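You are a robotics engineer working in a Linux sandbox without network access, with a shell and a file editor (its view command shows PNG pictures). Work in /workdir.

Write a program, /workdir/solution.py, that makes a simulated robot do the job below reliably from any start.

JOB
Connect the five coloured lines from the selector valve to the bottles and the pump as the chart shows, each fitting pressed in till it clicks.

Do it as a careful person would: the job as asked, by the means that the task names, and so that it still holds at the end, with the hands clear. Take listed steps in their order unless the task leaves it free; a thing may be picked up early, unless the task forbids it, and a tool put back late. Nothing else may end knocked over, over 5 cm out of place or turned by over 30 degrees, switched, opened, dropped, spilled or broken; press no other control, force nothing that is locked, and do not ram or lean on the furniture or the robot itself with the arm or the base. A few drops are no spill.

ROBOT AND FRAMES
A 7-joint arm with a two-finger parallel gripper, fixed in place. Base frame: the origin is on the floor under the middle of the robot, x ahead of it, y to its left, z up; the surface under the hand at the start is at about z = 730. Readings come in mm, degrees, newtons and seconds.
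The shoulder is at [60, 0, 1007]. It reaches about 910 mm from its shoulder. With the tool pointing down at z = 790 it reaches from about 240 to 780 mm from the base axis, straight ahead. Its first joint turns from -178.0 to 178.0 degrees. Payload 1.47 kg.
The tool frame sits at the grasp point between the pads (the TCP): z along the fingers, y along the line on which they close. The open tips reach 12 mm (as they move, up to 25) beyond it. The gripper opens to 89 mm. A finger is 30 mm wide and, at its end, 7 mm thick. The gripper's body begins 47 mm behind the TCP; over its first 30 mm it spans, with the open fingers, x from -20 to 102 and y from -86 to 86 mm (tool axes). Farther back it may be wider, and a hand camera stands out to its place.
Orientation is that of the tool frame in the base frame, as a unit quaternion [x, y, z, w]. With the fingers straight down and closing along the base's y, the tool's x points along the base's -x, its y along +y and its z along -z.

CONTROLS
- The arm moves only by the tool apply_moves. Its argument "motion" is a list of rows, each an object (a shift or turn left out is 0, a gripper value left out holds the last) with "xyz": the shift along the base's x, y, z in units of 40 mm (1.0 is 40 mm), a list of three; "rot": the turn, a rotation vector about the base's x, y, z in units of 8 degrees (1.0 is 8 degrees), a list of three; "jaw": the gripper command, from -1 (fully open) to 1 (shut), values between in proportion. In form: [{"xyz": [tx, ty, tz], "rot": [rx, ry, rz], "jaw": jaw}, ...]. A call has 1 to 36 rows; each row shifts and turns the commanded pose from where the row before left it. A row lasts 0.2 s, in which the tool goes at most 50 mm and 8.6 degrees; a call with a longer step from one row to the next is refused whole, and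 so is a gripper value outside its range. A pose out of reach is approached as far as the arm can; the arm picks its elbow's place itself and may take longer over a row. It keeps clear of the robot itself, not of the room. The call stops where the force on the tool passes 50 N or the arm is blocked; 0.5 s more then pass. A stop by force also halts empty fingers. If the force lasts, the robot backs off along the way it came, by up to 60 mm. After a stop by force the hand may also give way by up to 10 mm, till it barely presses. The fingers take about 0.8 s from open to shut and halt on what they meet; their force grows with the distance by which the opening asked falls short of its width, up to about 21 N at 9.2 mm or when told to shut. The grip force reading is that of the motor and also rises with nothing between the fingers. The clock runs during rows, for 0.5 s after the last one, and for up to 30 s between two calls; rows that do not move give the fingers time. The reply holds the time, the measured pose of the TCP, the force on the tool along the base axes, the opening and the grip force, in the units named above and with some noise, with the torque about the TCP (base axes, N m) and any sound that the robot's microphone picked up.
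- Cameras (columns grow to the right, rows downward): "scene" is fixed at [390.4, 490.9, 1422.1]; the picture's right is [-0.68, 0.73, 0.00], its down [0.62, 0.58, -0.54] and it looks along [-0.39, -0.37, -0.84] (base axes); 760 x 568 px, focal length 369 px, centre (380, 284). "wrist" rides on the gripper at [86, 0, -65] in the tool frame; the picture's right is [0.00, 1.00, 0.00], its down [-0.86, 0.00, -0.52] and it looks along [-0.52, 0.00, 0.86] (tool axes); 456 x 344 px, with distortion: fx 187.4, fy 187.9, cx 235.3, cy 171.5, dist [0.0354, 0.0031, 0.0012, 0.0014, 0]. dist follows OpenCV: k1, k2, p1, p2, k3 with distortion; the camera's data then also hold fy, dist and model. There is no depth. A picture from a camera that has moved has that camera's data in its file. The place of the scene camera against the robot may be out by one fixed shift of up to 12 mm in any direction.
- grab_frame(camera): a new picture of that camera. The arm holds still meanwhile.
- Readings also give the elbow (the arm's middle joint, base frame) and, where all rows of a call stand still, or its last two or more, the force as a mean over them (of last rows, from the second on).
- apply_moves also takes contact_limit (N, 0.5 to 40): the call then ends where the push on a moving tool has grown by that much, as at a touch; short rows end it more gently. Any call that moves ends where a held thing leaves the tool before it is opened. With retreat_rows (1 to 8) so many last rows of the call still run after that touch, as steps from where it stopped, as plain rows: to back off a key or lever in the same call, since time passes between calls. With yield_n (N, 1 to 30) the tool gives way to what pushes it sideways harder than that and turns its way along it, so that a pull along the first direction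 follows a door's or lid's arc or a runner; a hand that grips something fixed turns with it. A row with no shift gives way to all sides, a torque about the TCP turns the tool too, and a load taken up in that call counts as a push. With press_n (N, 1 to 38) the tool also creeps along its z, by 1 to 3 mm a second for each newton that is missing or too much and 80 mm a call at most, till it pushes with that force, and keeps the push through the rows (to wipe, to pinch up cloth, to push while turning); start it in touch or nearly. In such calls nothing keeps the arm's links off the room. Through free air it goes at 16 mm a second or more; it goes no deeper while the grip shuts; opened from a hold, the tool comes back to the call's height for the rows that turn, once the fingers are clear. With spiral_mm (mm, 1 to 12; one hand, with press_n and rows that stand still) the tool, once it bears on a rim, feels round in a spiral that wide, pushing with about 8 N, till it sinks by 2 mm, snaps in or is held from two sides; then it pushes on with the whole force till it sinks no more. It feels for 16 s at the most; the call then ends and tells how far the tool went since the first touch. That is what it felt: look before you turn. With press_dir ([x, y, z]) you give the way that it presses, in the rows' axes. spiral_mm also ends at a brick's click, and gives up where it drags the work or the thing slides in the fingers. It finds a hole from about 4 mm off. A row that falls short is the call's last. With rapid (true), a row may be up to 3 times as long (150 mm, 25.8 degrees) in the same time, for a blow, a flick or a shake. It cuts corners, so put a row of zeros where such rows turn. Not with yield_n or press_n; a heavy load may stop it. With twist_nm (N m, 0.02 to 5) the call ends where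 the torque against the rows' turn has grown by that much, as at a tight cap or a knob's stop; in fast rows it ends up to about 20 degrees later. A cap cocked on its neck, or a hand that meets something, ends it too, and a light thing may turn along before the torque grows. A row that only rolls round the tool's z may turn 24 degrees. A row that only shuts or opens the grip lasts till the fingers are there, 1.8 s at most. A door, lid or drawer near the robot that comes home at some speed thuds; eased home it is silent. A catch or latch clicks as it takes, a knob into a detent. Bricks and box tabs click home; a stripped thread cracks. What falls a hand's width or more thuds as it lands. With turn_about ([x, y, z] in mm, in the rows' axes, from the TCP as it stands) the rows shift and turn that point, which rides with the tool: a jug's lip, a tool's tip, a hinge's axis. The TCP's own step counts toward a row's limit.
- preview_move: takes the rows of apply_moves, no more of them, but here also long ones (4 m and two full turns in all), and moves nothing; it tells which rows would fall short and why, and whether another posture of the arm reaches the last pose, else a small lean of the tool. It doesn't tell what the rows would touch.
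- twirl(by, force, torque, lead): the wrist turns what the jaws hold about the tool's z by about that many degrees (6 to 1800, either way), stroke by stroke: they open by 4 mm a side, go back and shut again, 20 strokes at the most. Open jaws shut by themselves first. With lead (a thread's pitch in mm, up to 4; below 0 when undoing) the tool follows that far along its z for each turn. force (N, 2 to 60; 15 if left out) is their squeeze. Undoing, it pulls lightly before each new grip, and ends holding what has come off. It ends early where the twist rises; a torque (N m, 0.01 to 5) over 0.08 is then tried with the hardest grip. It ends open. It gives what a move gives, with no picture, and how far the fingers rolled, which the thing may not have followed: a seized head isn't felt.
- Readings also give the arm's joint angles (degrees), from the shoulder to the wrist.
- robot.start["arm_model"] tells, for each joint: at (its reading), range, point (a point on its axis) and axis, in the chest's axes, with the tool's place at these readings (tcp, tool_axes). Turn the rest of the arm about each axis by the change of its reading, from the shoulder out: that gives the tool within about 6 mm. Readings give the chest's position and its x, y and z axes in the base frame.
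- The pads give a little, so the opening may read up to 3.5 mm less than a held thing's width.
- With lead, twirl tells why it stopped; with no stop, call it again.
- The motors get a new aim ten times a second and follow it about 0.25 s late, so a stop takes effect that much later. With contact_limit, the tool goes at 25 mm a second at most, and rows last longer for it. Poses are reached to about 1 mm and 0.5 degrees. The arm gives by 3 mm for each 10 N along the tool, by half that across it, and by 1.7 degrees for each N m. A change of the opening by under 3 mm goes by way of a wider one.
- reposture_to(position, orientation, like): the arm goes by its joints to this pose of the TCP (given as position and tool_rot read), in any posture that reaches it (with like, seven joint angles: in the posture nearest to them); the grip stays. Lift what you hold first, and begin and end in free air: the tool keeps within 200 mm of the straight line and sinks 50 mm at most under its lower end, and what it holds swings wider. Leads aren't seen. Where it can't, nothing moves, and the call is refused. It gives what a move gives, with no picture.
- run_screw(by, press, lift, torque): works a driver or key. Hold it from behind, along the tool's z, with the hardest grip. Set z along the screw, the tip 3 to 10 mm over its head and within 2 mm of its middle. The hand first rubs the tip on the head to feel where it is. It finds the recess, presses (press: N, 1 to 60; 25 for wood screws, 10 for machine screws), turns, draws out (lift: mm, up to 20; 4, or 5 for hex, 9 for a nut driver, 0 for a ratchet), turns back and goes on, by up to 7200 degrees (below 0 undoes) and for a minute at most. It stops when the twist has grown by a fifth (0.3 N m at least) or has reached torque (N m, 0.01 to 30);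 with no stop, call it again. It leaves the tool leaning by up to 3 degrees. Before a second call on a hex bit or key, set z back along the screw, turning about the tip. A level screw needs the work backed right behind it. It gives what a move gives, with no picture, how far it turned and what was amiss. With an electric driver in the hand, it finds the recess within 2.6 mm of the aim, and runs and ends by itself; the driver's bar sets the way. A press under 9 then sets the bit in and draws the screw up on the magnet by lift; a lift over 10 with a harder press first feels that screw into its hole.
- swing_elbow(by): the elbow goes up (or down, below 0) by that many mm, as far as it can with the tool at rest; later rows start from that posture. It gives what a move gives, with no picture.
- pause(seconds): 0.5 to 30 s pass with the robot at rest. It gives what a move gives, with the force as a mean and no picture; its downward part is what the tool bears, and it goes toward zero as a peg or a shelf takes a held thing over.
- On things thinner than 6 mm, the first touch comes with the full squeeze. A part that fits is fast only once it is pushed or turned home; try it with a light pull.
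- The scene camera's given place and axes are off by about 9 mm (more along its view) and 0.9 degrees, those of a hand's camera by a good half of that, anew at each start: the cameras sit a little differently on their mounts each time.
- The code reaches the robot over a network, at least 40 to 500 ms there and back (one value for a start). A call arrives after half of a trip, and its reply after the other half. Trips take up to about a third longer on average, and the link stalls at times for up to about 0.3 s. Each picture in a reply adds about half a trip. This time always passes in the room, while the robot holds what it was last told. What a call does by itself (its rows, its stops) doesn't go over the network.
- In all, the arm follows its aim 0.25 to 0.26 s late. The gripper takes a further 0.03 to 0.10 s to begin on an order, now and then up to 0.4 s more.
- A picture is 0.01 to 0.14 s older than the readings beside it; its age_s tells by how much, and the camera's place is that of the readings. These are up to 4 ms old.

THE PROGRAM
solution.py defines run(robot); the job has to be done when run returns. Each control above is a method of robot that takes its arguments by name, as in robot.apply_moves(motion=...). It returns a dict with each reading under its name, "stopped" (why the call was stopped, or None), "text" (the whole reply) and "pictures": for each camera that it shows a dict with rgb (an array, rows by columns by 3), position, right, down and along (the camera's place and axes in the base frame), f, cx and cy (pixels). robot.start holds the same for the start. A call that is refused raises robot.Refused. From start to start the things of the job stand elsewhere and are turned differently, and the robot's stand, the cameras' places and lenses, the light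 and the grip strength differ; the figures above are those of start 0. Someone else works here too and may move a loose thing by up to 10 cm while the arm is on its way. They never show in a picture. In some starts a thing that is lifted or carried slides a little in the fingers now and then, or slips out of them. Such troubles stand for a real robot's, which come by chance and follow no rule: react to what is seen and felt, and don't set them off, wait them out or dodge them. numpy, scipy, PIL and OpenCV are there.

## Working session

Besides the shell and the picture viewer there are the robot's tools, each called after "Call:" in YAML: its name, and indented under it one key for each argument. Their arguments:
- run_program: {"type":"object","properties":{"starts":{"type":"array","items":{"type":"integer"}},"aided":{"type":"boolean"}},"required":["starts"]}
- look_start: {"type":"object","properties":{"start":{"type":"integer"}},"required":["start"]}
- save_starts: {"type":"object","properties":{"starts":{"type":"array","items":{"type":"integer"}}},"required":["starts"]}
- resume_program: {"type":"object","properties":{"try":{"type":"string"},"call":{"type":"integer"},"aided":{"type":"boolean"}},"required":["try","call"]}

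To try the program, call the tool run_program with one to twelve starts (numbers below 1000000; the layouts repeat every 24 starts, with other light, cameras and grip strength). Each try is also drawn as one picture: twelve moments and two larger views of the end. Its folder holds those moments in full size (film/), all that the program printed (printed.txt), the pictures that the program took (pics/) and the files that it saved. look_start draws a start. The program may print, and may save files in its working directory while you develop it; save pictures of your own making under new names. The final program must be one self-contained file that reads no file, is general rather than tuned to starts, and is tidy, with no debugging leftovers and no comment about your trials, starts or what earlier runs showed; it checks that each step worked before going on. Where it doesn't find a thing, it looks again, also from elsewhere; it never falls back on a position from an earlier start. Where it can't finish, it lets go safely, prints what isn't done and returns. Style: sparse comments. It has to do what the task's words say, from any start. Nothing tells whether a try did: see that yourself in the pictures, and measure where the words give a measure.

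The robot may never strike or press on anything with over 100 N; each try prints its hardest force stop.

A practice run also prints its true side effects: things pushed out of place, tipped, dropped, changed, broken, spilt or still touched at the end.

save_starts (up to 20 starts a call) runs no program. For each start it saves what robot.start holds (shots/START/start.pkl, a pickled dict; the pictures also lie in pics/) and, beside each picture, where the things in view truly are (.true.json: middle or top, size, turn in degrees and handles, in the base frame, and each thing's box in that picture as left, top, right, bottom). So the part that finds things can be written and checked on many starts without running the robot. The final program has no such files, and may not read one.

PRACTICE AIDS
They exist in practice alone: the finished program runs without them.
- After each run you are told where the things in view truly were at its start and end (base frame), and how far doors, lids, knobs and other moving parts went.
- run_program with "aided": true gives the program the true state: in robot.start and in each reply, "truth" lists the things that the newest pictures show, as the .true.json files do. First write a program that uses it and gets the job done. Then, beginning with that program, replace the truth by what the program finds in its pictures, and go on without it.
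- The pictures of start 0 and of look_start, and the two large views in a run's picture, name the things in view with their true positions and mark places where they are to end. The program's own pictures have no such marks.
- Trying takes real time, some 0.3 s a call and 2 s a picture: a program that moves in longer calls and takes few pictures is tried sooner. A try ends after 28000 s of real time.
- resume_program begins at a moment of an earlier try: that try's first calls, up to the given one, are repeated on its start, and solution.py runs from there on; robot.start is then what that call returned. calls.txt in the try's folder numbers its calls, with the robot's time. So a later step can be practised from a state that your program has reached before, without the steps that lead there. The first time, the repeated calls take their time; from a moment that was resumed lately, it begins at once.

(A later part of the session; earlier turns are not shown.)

View /workdir/v/m.png

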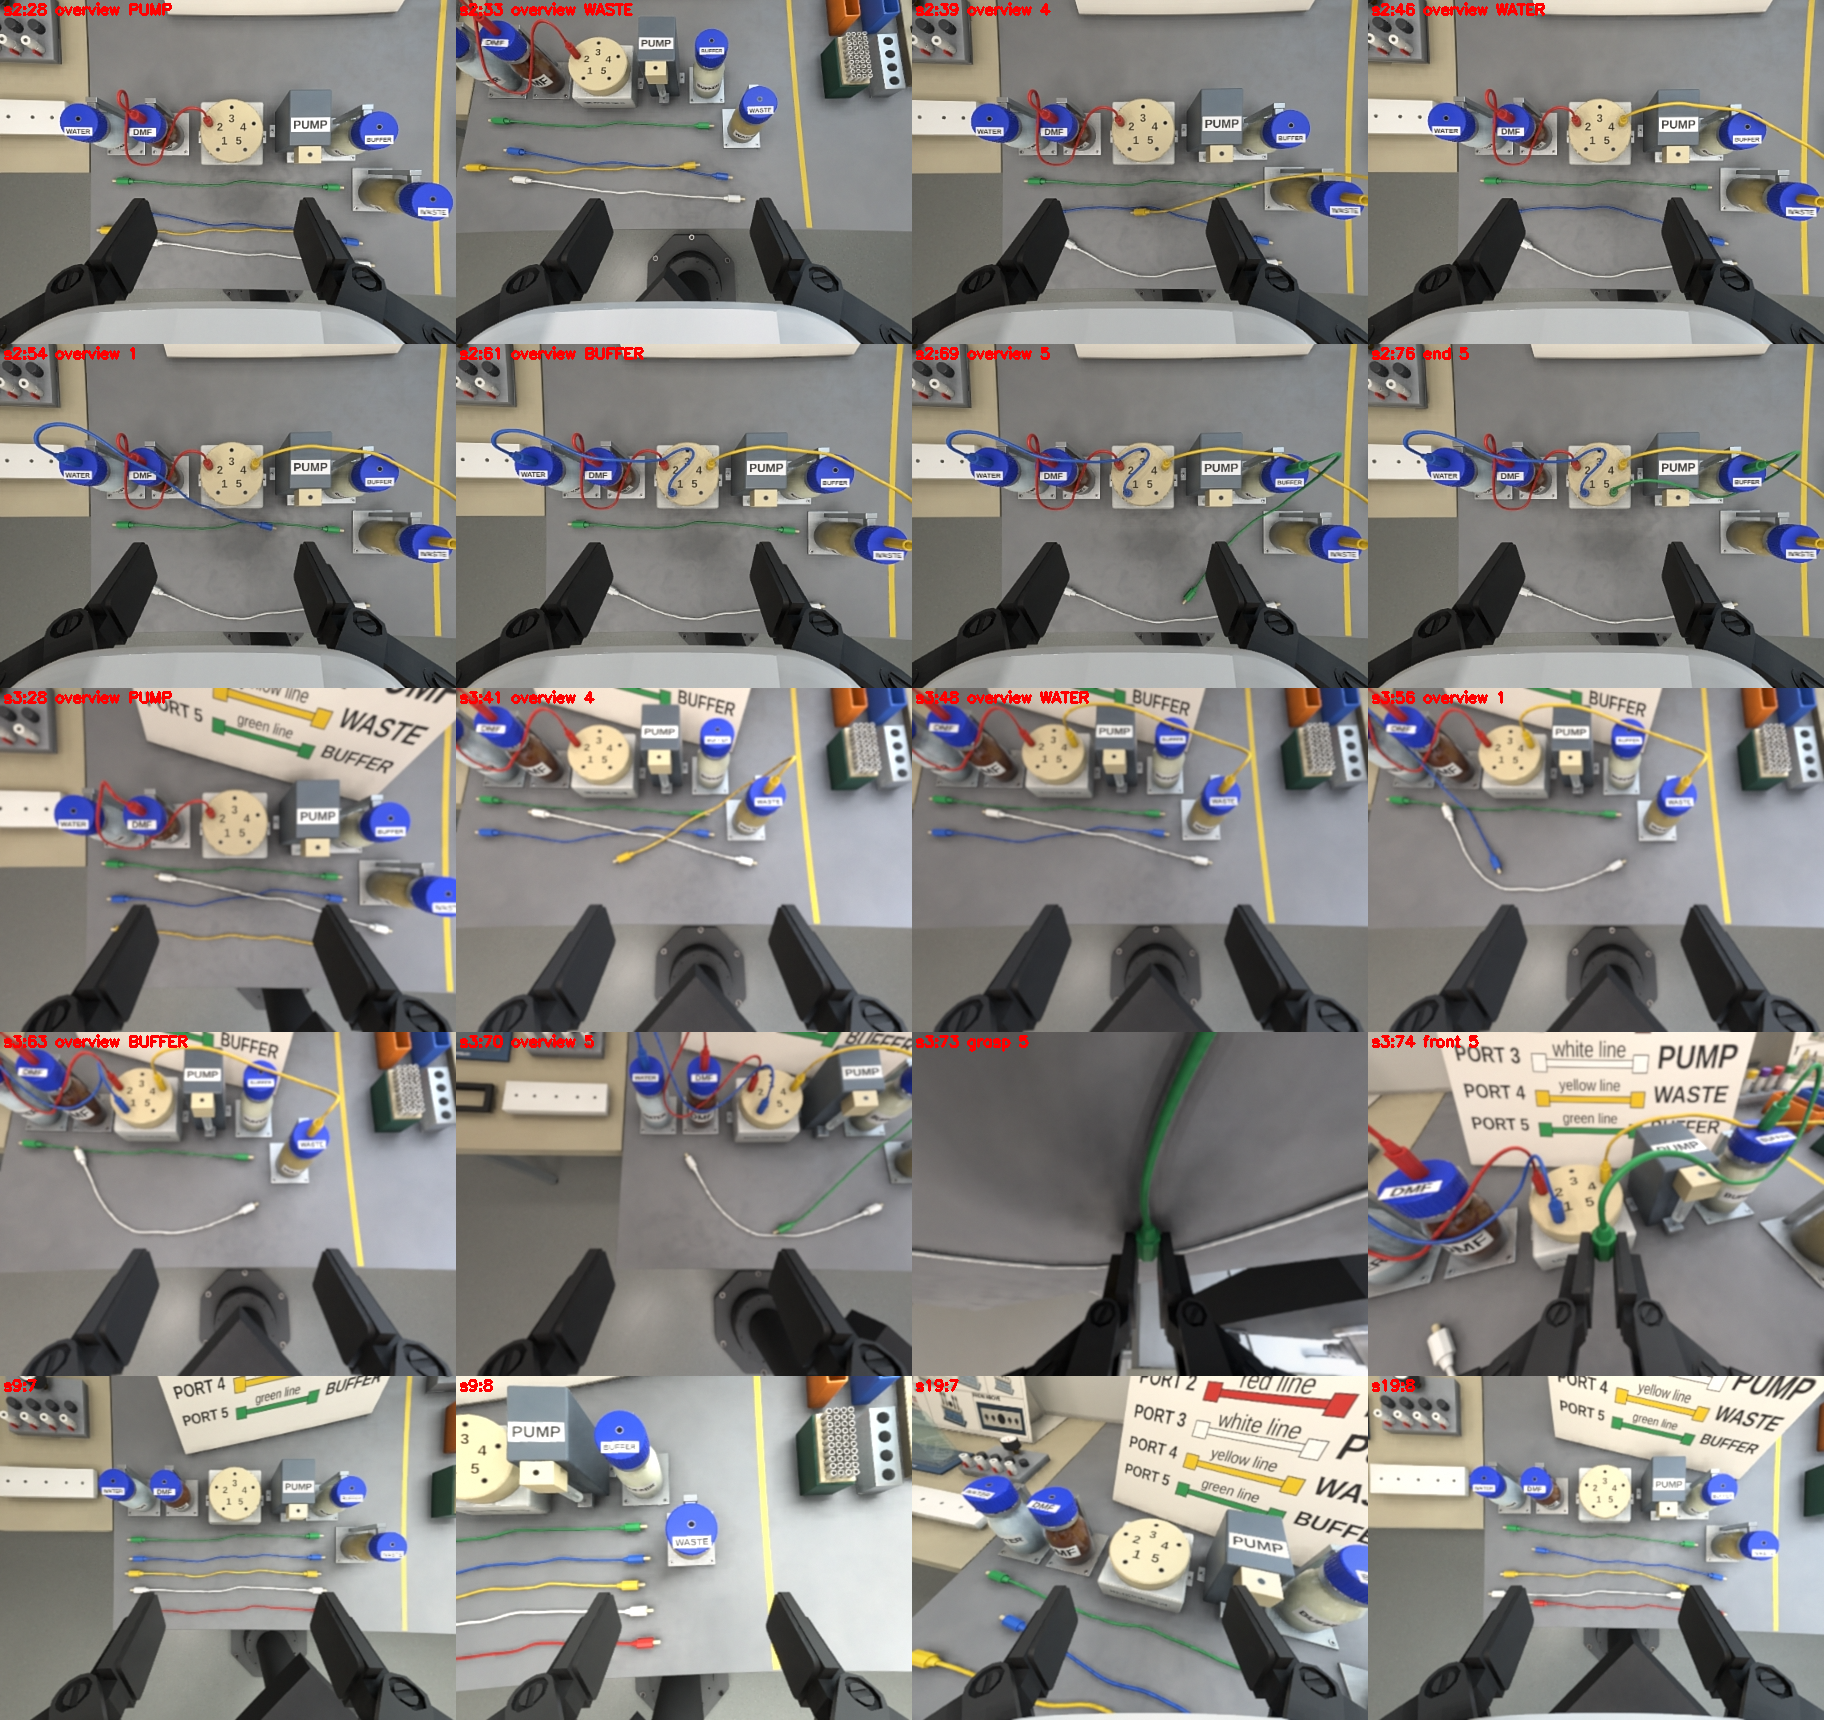

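```bash
cd /workdir && ls -la . src dev && cat build.sh && cat src/10_geom.py src/20_arm.py
```

```text
.:
total 84
drwxr-xr-x  9 agent agent  4096 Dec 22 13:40 .
drwxr-xr-x 22 root  root   4096 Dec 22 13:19 ..
-rwxr-xr-x  1 agent agent    65 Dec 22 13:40 build.sh
drwxr-xr-x  2 agent agent  4096 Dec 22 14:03 dev
drwxr-xr-x  2 agent agent  4096 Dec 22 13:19 pics
drwxr-xr-x 25 agent agent  4096 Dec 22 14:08 runs
drwxr-xr-x 26 agent agent  4096 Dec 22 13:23 shots
-rw-r--r--  1 agent agent 41710 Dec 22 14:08 solution.py
drwxr-xr-x  2 agent agent  4096 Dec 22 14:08 src
drwxr-xr-x  3 agent agent  4096 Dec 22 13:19 start0
drwxr-xr-x  2 agent agent  4096 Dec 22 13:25 v

dev:
total 60
drwxr-xr-x 2 agent agent 4096 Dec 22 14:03 .
drwxr-xr-x 9 agent agent 4096 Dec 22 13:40 ..
-rw-r--r-- 1 agent agent 4755 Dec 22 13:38 ba0.py
-rw-r--r-- 1 agent agent 2593 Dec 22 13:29 base.py
-rw-r--r-- 1 agent agent 1163 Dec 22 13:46 fake.py
-rw-r--r-- 1 agent agent  725 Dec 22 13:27 hand.py
-rw-r--r-- 1 agent agent 2420 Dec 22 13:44 hooks.py
-rw-r--r-- 1 agent agent 1874 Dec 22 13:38 kin.py
-rw-r--r-- 1 agent agent  893 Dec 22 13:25 mont.py
-rw-r--r-- 1 agent agent 1217 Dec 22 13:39 off.py
-rw-r--r-- 1 agent agent  712 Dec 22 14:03 sel.py
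-rw-r--r-- 1 agent agent 1279 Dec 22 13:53 t.py
-rw-r--r-- 1 agent agent  795 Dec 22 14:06 t2.py
-rw-r--r-- 1 agent agent  823 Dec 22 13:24 tri.py

src:
total 68
drwxr-xr-x 2 agent agent 4096 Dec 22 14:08 .
drwxr-xr-x 9 agent agent 4096 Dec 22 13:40 ..
-rw-r--r-- 1 agent agent 3881 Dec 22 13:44 10_geom.py
-rw-r--r-- 1 agent agent 8618 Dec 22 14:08 20_arm.py
-rw-r--r-- 1 agent agent 5185 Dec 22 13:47 30_view.py
-rw-r--r-- 1 agent agent 4434 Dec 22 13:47 40_ports.py
-rw-r--r-- 1 agent agent 1453 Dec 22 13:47 50_read.py
-rw-r--r-- 1 agent agent  604 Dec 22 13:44 60_lines.py
-rw-r--r-- 1 agent agent 4995 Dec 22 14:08 70_bench.py
-rw-r--r-- 1 agent agent 7703 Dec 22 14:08 80_hand.py
-rw-r--r-- 1 agent agent 2417 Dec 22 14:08 90_run.py
#!/bin/bash
cd /workdir; cat src/*.py dev/hooks.py > solution.py
"""Plugs the coloured lines into the selector valve, the bottles and the pump as the chart shows.

Lengths are in mm and angles in degrees, in the robot's base frame.
"""
import itertools
from dataclasses import dataclass

import cv2
import numpy as np
from scipy.optimize import least_squares, linear_sum_assignment
from scipy.spatial.transform import Rotation

TABLE = 730.0
UP = np.array([0.0, 0.0, 1.0])

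# Ports: height over the table; the valve's ports lie on a circle.
PORT_HEIGHT = {"valve": 60.0, "pump": 100.0, "bottle": 110.0}
PORT_CIRCLE = 38.0

# Fittings: lengths of nose, body and cone, and radii.
NOSE, BODY, CONE = 10.0, 22.0, 8.0
NOSE_R, BODY_R, TUBE_R = 2.5, 6.5, 2.0

# Fingers, nearly shut: reach beyond the TCP and half width.
FINGER_TIP, FINGER_HALF = 25.0, 14.5
WIDE, AJAR = 89.0, 23.0


class Trouble(Exception):
    """A step did not work."""


def unit(v):
    return np.asarray(v, float) / np.linalg.norm(v)


def heading(angle):
    return np.array([np.cos(np.radians(angle)), np.sin(np.radians(angle)), 0.0])


def bearing(v):
    return float(np.degrees(np.arctan2(v[1], v[0])))


def wrap(angle):
    return (angle + 180.0) % 360.0 - 180.0


def at_height(p, z):
    return np.array([p[0], p[1], z], float)


def apart(p, q):
    return float(np.hypot(p[0] - q[0], p[1] - q[1]))


def turn(vector):
    return Rotation.from_rotvec(vector, degrees=True).as_matrix()


def tool_axes(yaw, pitch, roll=0.0):
    """Fingers down and camera toward yaw; pitch swings the fingers up that way, roll sideways."""
    ahead = heading(yaw)
    side = np.cross(ahead, UP)
    return turn(ahead * roll) @ turn(side * pitch) @ np.column_stack([ahead, side, -UP])


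def waypoints(stops, step, swing):
    """Poses (position, stance) after the first stop, at most so many mm and degrees apart."""
    poses = []
    for (p, s), (q, t) in zip(stops, stops[1:]):
        s, t = np.array(s, float), np.array(t, float)
        count = int(max(np.linalg.norm(q - p) / step, np.linalg.norm(t - s) / swing)) + 1
        poses += [(p + (q - p) * k / count, s + (t - s) * k / count) for k in range(1, count + 1)]
    return poses


@dataclass
class Block:
    """An upright obstacle: a rectangle grown by a radius."""
    centre: np.ndarray
    top: float
    radius: float = 0.0
    half: tuple = (0.0, 0.0)
    yaw: float = 0.0

    def beside(self, points):
        axes = np.column_stack([heading(self.yaw), heading(self.yaw + 90)])
        out = np.abs((points - self.centre) @ axes) - self.half
        return np.linalg.norm(np.maximum(out, 0), axis=-1) + np.minimum(out.max(-1), 0) - self.radius

    def distance(self, points):
        side, above = self.beside(points), points[..., 2] - self.top
        return np.hypot(np.maximum(side, 0), np.maximum(above, 0)) + np.minimum(np.maximum(side, above), 0)


def finger_balls(gap):
    return np.array([(x, s * (gap / 2 + 4), z, r) for s in (-1, 1) for x in (-10, 0, 10)
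                     for z, r in ((20, 4.5), (10, 5.5), (0, 6))])


def hand_balls(gap):
    """Spheres (x, y, z, radius) in the tool frame that cover the hand behind its fingertips."""
    balls = [(89, 0, -82, 21), (58, 0, -104, 8), (0, 0, -175, 42), (0, 0, -215, 40), (0, 0, -255, 40)]
    for s in (-1, 1):
        balls += [(x, s * (gap / 2 + y), z, 8) for x in (-7, 7) for y, z in ((5, -12), (10, -28))]
        balls += [(0, s * (gap / 2 + 24), -33, 9), (0, s * (gap / 2 + 39), -45, 10)]
        balls += [(-46, 8 * s, z, 12) for z in (-91, -109)]
        for x, y, z in ((10, 38, -58), (15, 37, -85), (19, 35, -112), (22, 32, -140)):
            balls += [(s * x, k * y, z, 13) for k in (-1, -0.5, 0, 0.5, 1)]
    return np.array(balls, float)


def clearance(blocks, balls, position, axes):
    centres = position + balls[:, :3] @ axes.T
    return min((float((b.distance(centres) - balls[:, 3]).min()) for b in blocks), default=np.inf)


class Kinematics:
    """The arm's joints, for choosing postures that keep off the joint limits and the bench."""

    def __init__(self, start):
        model, chest = start["arm_model"], np.array(start["chest position"])
        self.home = np.array(model["at"])
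        self.low, self.high = np.array(model["range"], float).T
        self.points = np.array(model["point"]) + chest
        self.axes = np.array([unit(a) for a in model["axis"]])
        self.tcp = np.array(model["tcp"]) + chest
        self.tool = Rotation.from_quat(start["tool_rot"]).as_matrix()
        self.shoulder = self.points[0]
        self.seeds = np.random.default_rng(0).uniform(
            [-45, -20, -70, 70, -150, -90, -170], [45, 60, 70, 160, 150, 120, 170], (300, 7))

    def forward(self, joints):
        rot, shift = np.tile(np.eye(3), (len(joints), 1, 1)), np.zeros((len(joints), 3))
        points, axes = [], []
        for j in range(7):
            points.append(rot @ self.points[j] + shift)
            axes.append(rot @ self.axes[j])
            rot = rot @ turn(np.outer(joints[:, j] - self.home[j], self.axes[j]))
            shift = points[-1] - rot @ self.points[j]
        return rot @ self.tcp + shift, rot @ self.tool, np.stack(points, 1), np.stack(axes, 1)

    def postures(self, position, axes, blocks):
        """Usable postures for a pose of the tool, and a cost for each."""
        joints = self.seeds.copy()
        joints[:, 0] += bearing(position - self.shoulder)
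        for _ in range(30):
            tcp, tool, points, hinges = self.forward(joints)
            twist = Rotation.from_matrix(axes @ tool.transpose(0, 2, 1)).as_rotvec()
            error = np.hstack([(position - tcp) / 300, twist])
            jac = np.concatenate([np.cross(hinges, tcp[:, None] - points) / 300, hinges], 2)
            step = jac @ np.linalg.solve(jac.transpose(0, 2, 1) @ jac + 1e-3 * np.eye(6), error[..., None])
            step = np.degrees(step[..., 0])
            step /= np.maximum(1, np.abs(step).max(1, keepdims=True) / 25)
            joints = np.clip(joints + step, self.low + 4, self.high - 4)
        elbow, wrist = points[:, 3], points[:, 5]
        forearm = wrist[:, None] + np.linspace(0, 1, 7)[:, None] * (elbow - wrist)[:, None]
        room = np.min([forearm[..., 2] - TABLE] + [b.distance(forearm) for b in blocks], axis=(0, 2)) - 55
        margin = np.minimum(joints - self.low, self.high - joints)
        ahead, raised = (elbow - self.shoulder)[:, 0], (elbow - self.shoulder)[:, 2]
        cost = ((np.maximum(0, 22 - margin) ** 2).sum(1) * 4 + np.maximum(0, 50 - room) ** 2
                + np.maximum(0, -20 - ahead) ** 2 + joints[:, 2] ** 2 * 0.1
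                + np.maximum(0, joints[:, 3] - 148) ** 2 + np.maximum(0, -joints[:, 5]))
        # The stand's mast rises behind the shoulder, so the elbow stays ahead of it.
        good = (np.linalg.norm(error, axis=1) < 2e-3) & (room > 15) & (raised > 70) & (ahead > -70)
        inside_out = (joints[:, 5] < 0) & (np.abs(joints[:, 4]) > 70) | (np.abs(joints[:, 2]) > 75)
        return joints[good & ~inside_out], cost[good & ~inside_out]

    def plan(self, joints, poses, blocks):
        """The smoothest chain of postures through the poses; empty if there is none."""
        layer, total, history = np.array([joints]), np.zeros(1), []
        for position, axes in poses:
            options, cost = self.postures(position, axes, blocks)
            if not len(options):
                return []
            step = options[:, None] - layer[None]
            through = total + (step ** 2).sum(2) + np.where(np.abs(step).max(2) > 70, np.inf, 0)
            history.append((options, through.argmin(1)))
            layer, total = options, through.min(1) + cost
        index, chain = total.argmin(), []
        for options, parent in reversed(history):
            chain.append(options[index])
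            index = parent[index]
        return chain[::-1] if np.isfinite(total.min()) else []


class Arm:
    """Moves the robot and keeps its latest readings. A stance is (yaw, pitch, roll) of the tool."""

    def __init__(self, robot):
        self.robot = robot
        self.kinematics = Kinematics(robot.start)
        self.blocks = []
        self.sounds = ""
        self.note(robot.start)
        self.stance = np.array([self.natural(bearing(self.axes[:, 0]), self.position), 0.0, 0.0])

    def note(self, reply):
        self.position = np.array(reply["position"], float)
        self.axes = Rotation.from_quat(reply["tool_rot"]).as_matrix()
        self.force = np.array(reply.get("mean force", reply["wrist_force"]), float)
        self.joints = np.array(reply["joint angles"], float)
        self.opening = reply["opening"]
        self.sounds += str(reply.get("heard", ""))
        return reply["stopped"]

    def outward(self, position):
        return bearing(position - self.kinematics.shoulder)

    def natural(self, yaw, position):
        """The same yaw, within half a turn of the arm's own direction."""
        return self.outward(position) + wrap(yaw - self.outward(position))

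    def shift(self, *steps, rest=3, **options):
        rows = [{"xyz": [float(c) / 40 for c in step]} for step in list(steps) + [np.zeros(3)] * rest]
        return self.note(self.robot.apply_moves(motion=rows, **options))

    def glide(self, position, stance=None, pace=20.0, **options):
        """A short straight move."""
        stance = self.stance if stance is None else np.array(stance, float)
        way = position - self.position
        twist = Rotation.from_matrix(tool_axes(*stance) @ self.axes.T).as_rotvec(degrees=True)
        count = int(min(33, max(np.linalg.norm(way) / pace, np.linalg.norm(twist) / 6) + 1))
        row = {"xyz": (way / count / 40).tolist(), "rot": (twist / count / 8).tolist()}
        self.stance = stance
        return self.note(self.robot.apply_moves(motion=[row] * count + [{"xyz": [0, 0, 0]}] * 3, **options))

    def settle_at(self, position, stance=None):
        self.glide(position, stance, pace=10)
        for _ in range(3):
            if np.linalg.norm(position - self.position) > 0.6:
                self.shift(0.6 * (position - self.position))

    def jaws(self, gap):
        self.note(self.robot.apply_moves(motion=[{"jaw": 1 - 2 * gap / WIDE}]))

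    def route(self, stops, later=()):
        """Legs from here through stops, each (position, stance), in postures that also suit the later stops."""
        here = [(self.position, self.stance)]
        poses = waypoints(here + list(stops) + list(later), 90, 20)
        chain = self.kinematics.plan(self.joints, [(p, tool_axes(*s)) for p, s in poses], self.blocks)
        return [(p, s, q) for (p, s), q in zip(waypoints(here + list(stops), 90, 20), chain)]

    def follow(self, legs, holding=False):
        if not legs:
            raise Trouble("the arm has no way there")
        for position, stance, joints in legs:
            quaternion = Rotation.from_matrix(tool_axes(*stance)).as_quat()
            try:
                stopped = self.note(self.robot.reposture_to(
                    position=position.tolist(), orientation=quaternion.tolist(), like=joints.tolist()))
                self.stance = stance
            except self.robot.Refused:
                stopped = self.glide(position, stance)
            if holding and self.opening < BODY_R:
                raise Trouble("the fitting slipped out of the fingers")
            if stopped or np.linalg.norm(self.force) > 9 or np.linalg.norm(position - self.position) > 15:
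                raise Trouble("the hand was held up on its way")

    def bridge(self, start, end):
        """Two stops between which the wrist bends in the arm's own plane, where it can pass through straight."""
        points = [start[0] + (end[0] - start[0]) * share for share in (0.3, 0.75)]
        return [(p, np.array([self.outward(p), stop[1][1], 0.0])) for p, stop in zip(points, (start, end))]

    def way_to(self, position, stance, later=()):
        """Legs that take the empty hand there, over everything on the bench."""
        goal = (position, np.array([self.natural(stance[0], position), stance[1], stance[2]]))
        up, over = [(at_height(p, max(p[2], TABLE + 190)), s) for p, s in ((self.position, self.stance), goal)]
        rise = [up] if up[0][2] > self.position[2] + 5 else []
        sink = [over, goal] if over[0][2] > position[2] else [goal]
        return self.route(rise + sink, later) or self.route(rise + self.bridge(up, over) + sink, later)

    def travel(self, position, stance):
        self.follow(self.way_to(position, stance))
```

```bash
cd /workdir && cat src/30_view.py src/40_ports.py src/50_read.py
```

```text
class Camera:
    """The hand camera. Its mount is a shift from the TCP and a turn, both in its own stated axes."""

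    def __init__(self, arm):
        self.arm = arm
        picture = arm.robot.start["pictures"]["wrist"]
        stated = np.column_stack([picture[k] for k in ("right", "down", "along")])
        self.nominal = np.concatenate([(picture["position"] - arm.position) @ stated, np.zeros(3)])
        self.mount = self.nominal.copy()
        self.place = (picture["position"] - arm.position) @ arm.axes
        self.sight = picture["along"] @ arm.axes
        self.first = View(self, picture)

    def look(self):
        self.arm.note(self.arm.robot.pause(seconds=0.5))
        return View(self, self.arm.robot.grab_frame(camera="wrist")["pictures"]["wrist"])

    def look_at(self, point, distance, yaw, pitch):
        position = point - tool_axes(yaw, pitch) @ (self.place + self.sight * distance)
        self.arm.travel(position, (yaw, pitch, 0.0))
        return self.look()

    def tour(self, aims):
        """Views for those aims of look_at that the arm can reach."""
        for aim in aims:
            try:
                view = self.look_at(*aim)
            except Trouble as e:
                dbg('tour', aim, e)
                continue
            yield view


class View:
    """A white-balanced picture of the hand camera, with the pose that it was taken from."""

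    def __init__(self, camera, picture):
        self.camera = camera
        self.tcp, self.tool, self.opening = camera.arm.position, camera.arm.axes, camera.arm.opening
        self.stated = np.column_stack([picture[k] for k in ("right", "down", "along")])
        self.focal = np.array([picture["f"], picture.get("fy", picture["f"])])
        self.middle = np.array([picture["cx"], picture["cy"]])
        self.dist = np.array(picture.get("dist", np.zeros(5)), float)
        rgb = np.asarray(picture["rgb"], np.float32)
        lit = rgb[(rgb.min(2) > 45) & (rgb.max(2) < 245)]
        cast = lit / lit.mean(1, keepdims=True)
        grey = np.abs(cast - 1).max(1) < 0.12
        self.rgb = rgb / np.median(cast[grey], axis=0) if grey.sum() > 500 else rgb

    def pose(self, mount=None):
        mount = self.camera.mount if mount is None else mount
        return self.tcp + self.stated @ mount[:3], self.stated @ turn(mount[3:])

    def project(self, points, mount=None):
        origin, axes = self.pose(mount)
        local = (points - origin) @ axes
        x, y = np.moveaxis(local[..., :2] / np.maximum(local[..., 2:], 1.0), -1, 0).clip(-4, 4)
        k1, k2, p1, p2, k3 = self.dist
        r2 = x * x + y * y
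        gain = 1 + r2 * (k1 + r2 * (k2 + r2 * k3))
        bent = [x * gain + 2 * p1 * x * y + p2 * (r2 + 2 * x * x),
                y * gain + 2 * p2 * x * y + p1 * (r2 + 2 * y * y)]
        return np.stack(bent, -1) * self.focal + self.middle

    def unblocked(self):
        """Mask of the pixels that the hand itself does not cover."""
        mask = np.ones(self.rgb.shape[:2], np.uint8)
        inner = self.opening / 2 - 1
        boxes = [((-25, 25), (-52, 52), (-60, -44))]
        for s in (-1, 1):
            boxes += [((-16, 16), (s * inner, s * (inner + 14)), (-25, FINGER_TIP + 1)),
                      ((-16, 16), (s * inner * 0.6, s * (inner + 24)), (-48, -12)),
                      ((-8, 8), (s * inner, s * (inner + 50)), (-55, -25))]
        for box in boxes:
            corners = self.project(self.tcp + np.array(list(itertools.product(*box))) @ self.tool.T)
            cv2.fillConvexPoly(mask, cv2.convexHull(corners.round().astype(np.int32)), 0)
        return mask


class Plan:
    """A view redrawn as seen from above, on the level plane through centre; yaw points up in it."""

    def __init__(self, view, centre, reach, step, yaw=0.0):
        ticks = np.arange(-round(reach / step), round(reach / step) + 1) * step
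        self.step, self.yaw = step, yaw
        self.points = centre - ticks[:, None, None] * heading(yaw) + ticks[None, :, None] * heading(yaw - 90)
        self.radius = np.hypot(*np.meshgrid(ticks, ticks))
        pixels = view.project(self.points).astype(np.float32)
        self.rgb = cv2.remap(view.rgb, pixels, None, cv2.INTER_LINEAR, borderMode=cv2.BORDER_REPLICATE)
        self.seen = cv2.remap(view.unblocked(), pixels, None, cv2.INTER_NEAREST) > 0

    def ring(self, inner, outer):
        ticks = np.arange(-int(outer / self.step), int(outer / self.step) + 1) * self.step
        radius = np.hypot(*np.meshgrid(ticks, ticks))
        return ((radius >= inner) & (radius <= outer)).astype(np.uint8)

    def ring_mean(self, image, inner, outer):
        kernel = self.ring(inner, outer)
        return cv2.filter2D(image.astype(np.float32), -1, kernel / kernel.sum())

    def peaks(self, score, least, spacing):
        """Indices of the local maxima of a score, best first."""
        score, found = np.where(self.seen, score, -np.inf), []
        while score.max() > least:
            index = np.unravel_index(score.argmax(), score.shape)
            found.append(index)
            score[np.linalg.norm(self.points - self.points[index], axis=2) < spacing] = -np.inf
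        return found


@dataclass(eq=False)
class Port:
    kind: str
    point: np.ndarray
    yaw: float = 0.0
    name: str = ""
    plugged: bool = False


def face_mask(rgb, kind):
    """Pixels in the colour of the face around a port: blue on bottles, beige elsewhere."""
    r, g, b = np.moveaxis(rgb, -1, 0)
    if kind == "bottle":
        return (b > 1.45 * r) & (b > 1.35 * g) & (b > 50)
    return (b < 0.91 * r) & (b > 0.55 * r) & (g > 0.85 * r) & (g < 1.06 * r) & (r > 90)


def find_valve(view):
    origin, axes = view.pose()
    level = TABLE + PORT_HEIGHT["valve"]
    plan = Plan(view, origin + axes[:, 2] * (level - origin[2]) / axes[2, 2], 600, 3.0)
    beige = face_mask(plan.rgb, "valve") & plan.seen
    score = plan.ring_mean(beige, 0, 48) - plan.ring_mean(beige | ~plan.seen, 62, 76)
    return [plan.points[index] for index in plan.peaks(score, 0.55, 100)]


def bare_spots(plan, kind):
    """How much of the face's colour each pixel lacks, and how much it looks like a port's middle."""
    tint = plan.rgb[..., 2] - (plan.rgb[..., 0] + plan.rgb[..., 1]) / 2
    face = face_mask(plan.rgb, kind) & plan.seen
    if face.sum() < 20:
        return np.zeros_like(tint), np.zeros_like(tint)
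    lack = np.clip(1 - tint / np.median(tint[face]), 0, 1)
    return lack, plan.ring_mean(lack, 0, 2.5) - cv2.dilate(plan.ring_mean(lack, 0, 1), plan.ring(6.8, 7.8))


def find_valve_ports(view, centre, least):
    """Where the valve's five evenly spaced ports appear on the level of centre; empty if they don't."""
    plan = Plan(view, centre, 75, 1.0)
    score = np.maximum(bare_spots(plan, "valve")[1], 0) * plan.seen
    best = (least, [])
    for first, radius in itertools.product(range(72), PORT_CIRCLE + np.arange(-5, 6)):
        spokes = np.array([radius * heading(first + 72 * k) for k in range(5)])
        total = np.mean([np.roll(score, s[:2].round().astype(int), (0, 1)) for s in spokes], 0) * (plan.radius < 31)
        if total.max() > best[0]:
            best = (total.max(), list(plan.points[np.unravel_index(total.argmax(), total.shape)] + spokes))
    return best[1]


def find_single_ports(view, valve):
    """Bottle caps and the pump's port block around the valve."""
    ports = []
    origin = view.pose()[0]
    for kind in ("bottle", "pump"):
        plan = Plan(view, at_height(valve, TABLE + PORT_HEIGHT[kind]), 380, 1.0)
        face = face_mask(plan.rgb, kind) & plan.seen
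        if kind == "bottle":
            shape = plan.ring_mean(face, 0, 24) - plan.ring_mean(face, 36, 44)
        else:
            shape = plan.ring_mean(face, 5, 11) - 2 * plan.ring_mean(face, 26, 34)
            ghost = origin + (valve - origin) * (plan.points[0, 0, 2] - origin[2]) / (valve[2] - origin[2])
            shape[np.linalg.norm(plan.points - ghost, axis=2) < 58] = 0
        score = np.where(shape > 0.5, bare_spots(plan, kind)[1], -1)
        ports += [Port(kind, plan.points[index]) for index in plan.peaks(score, 0.1, 45)]
    return ports


def locate_port(view, kind, near, slack):
    """The middle of a port's mouth on its own level, or None if it does not show plainly."""
    plan = Plan(view, near, slack + 12, 0.4)
    lack, score = bare_spots(plan, kind)
    found = plan.peaks(np.where(plan.radius <= slack, score, 0), 0.3, 100)
    if not found:
        return None
    point = plan.points[found[0]]
    for _ in range(3):
        distance = np.linalg.norm(plan.points - point, axis=2)
        weight = np.clip(lack - 0.25, 0, 0.4) * (distance < 6)
        point = np.tensordot(weight, plan.points, 2) / weight.sum()
    return point if plan.seen[distance < 8].all() else None


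def adjust(camera, ports, sightings):
    """Fits the camera's mount and the ports' places to sightings (view, port, pixel)."""
    guess = np.array([port.point for port in ports])

    def misfit(x):
        points = x[6:].reshape(-1, 3)
        errors = [(view.project(points[ports.index(port)], x[:6]) - pixel) / 0.25
                  for view, port, pixel in sightings]
        prior = (x[:6] - camera.nominal) / (6, 6, 12, 1, 1, 1)
        return np.concatenate(errors + [prior, (points - guess).ravel() / 40])

    fit = least_squares(misfit, np.concatenate([camera.mount, guess.ravel()]), loss="soft_l1", x_scale="jac")
    camera.mount = fit.x[:6]
    for port, point in zip(ports, fit.x[6:].reshape(-1, 3)):
        port.point = point
    return 0.25 * float(np.median(np.abs(fit.fun[:2 * len(sightings)])))


def lettering(text, width, height):
    """Ink of a text, stretched to a size in pixels, with a margin."""
    page = np.zeros((160, 110 * len(text)), np.uint8)
    cv2.putText(page, text, (15, 125), cv2.FONT_HERSHEY_SIMPLEX, 4, 255, 12)
    x, y, w, h = cv2.boundingRect(page)
    ink = cv2.resize(page[y:y + h, x:x + w], (width, height), interpolation=cv2.INTER_AREA)
    return cv2.GaussianBlur(np.pad(ink.astype(np.float32), 3), (0, 0), 1.2)


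def likeness(ink, pattern):
    return float(cv2.matchTemplate(ink, pattern, cv2.TM_CCOEFF_NORMED).max())


def read_valve(view, points):
    """The valve's ports, named by the digits beside them."""
    digits = [lettering(d, 12 if d == "1" else 16, 23) for d in "12345"]
    centre, readings = np.mean(points, 0), []
    scale = apart(points[0], centre) / PORT_CIRCLE
    for upright in bearing(points[0] - centre) + 36.0 * np.arange(10):
        inks = [-Plan(view, centre + 0.53 * (p - centre), 10 * scale, scale / 2, upright).rgb[..., 0] for p in points]
        table = np.array([[likeness(ink, digit) for digit in digits] for ink in inks])
        rows, order = linear_sum_assignment(table, maximize=True)
        readings.append((table[rows, order].mean(), wrap(upright), list(order)))
    dbg('digits', np.sort([r[0] for r in readings])[-2:])
    quality, upright, order = max(readings)
    return [Port("valve", p, upright, str(k + 1)) for p, k in zip(points, order)] if quality > 0.6 else []
```

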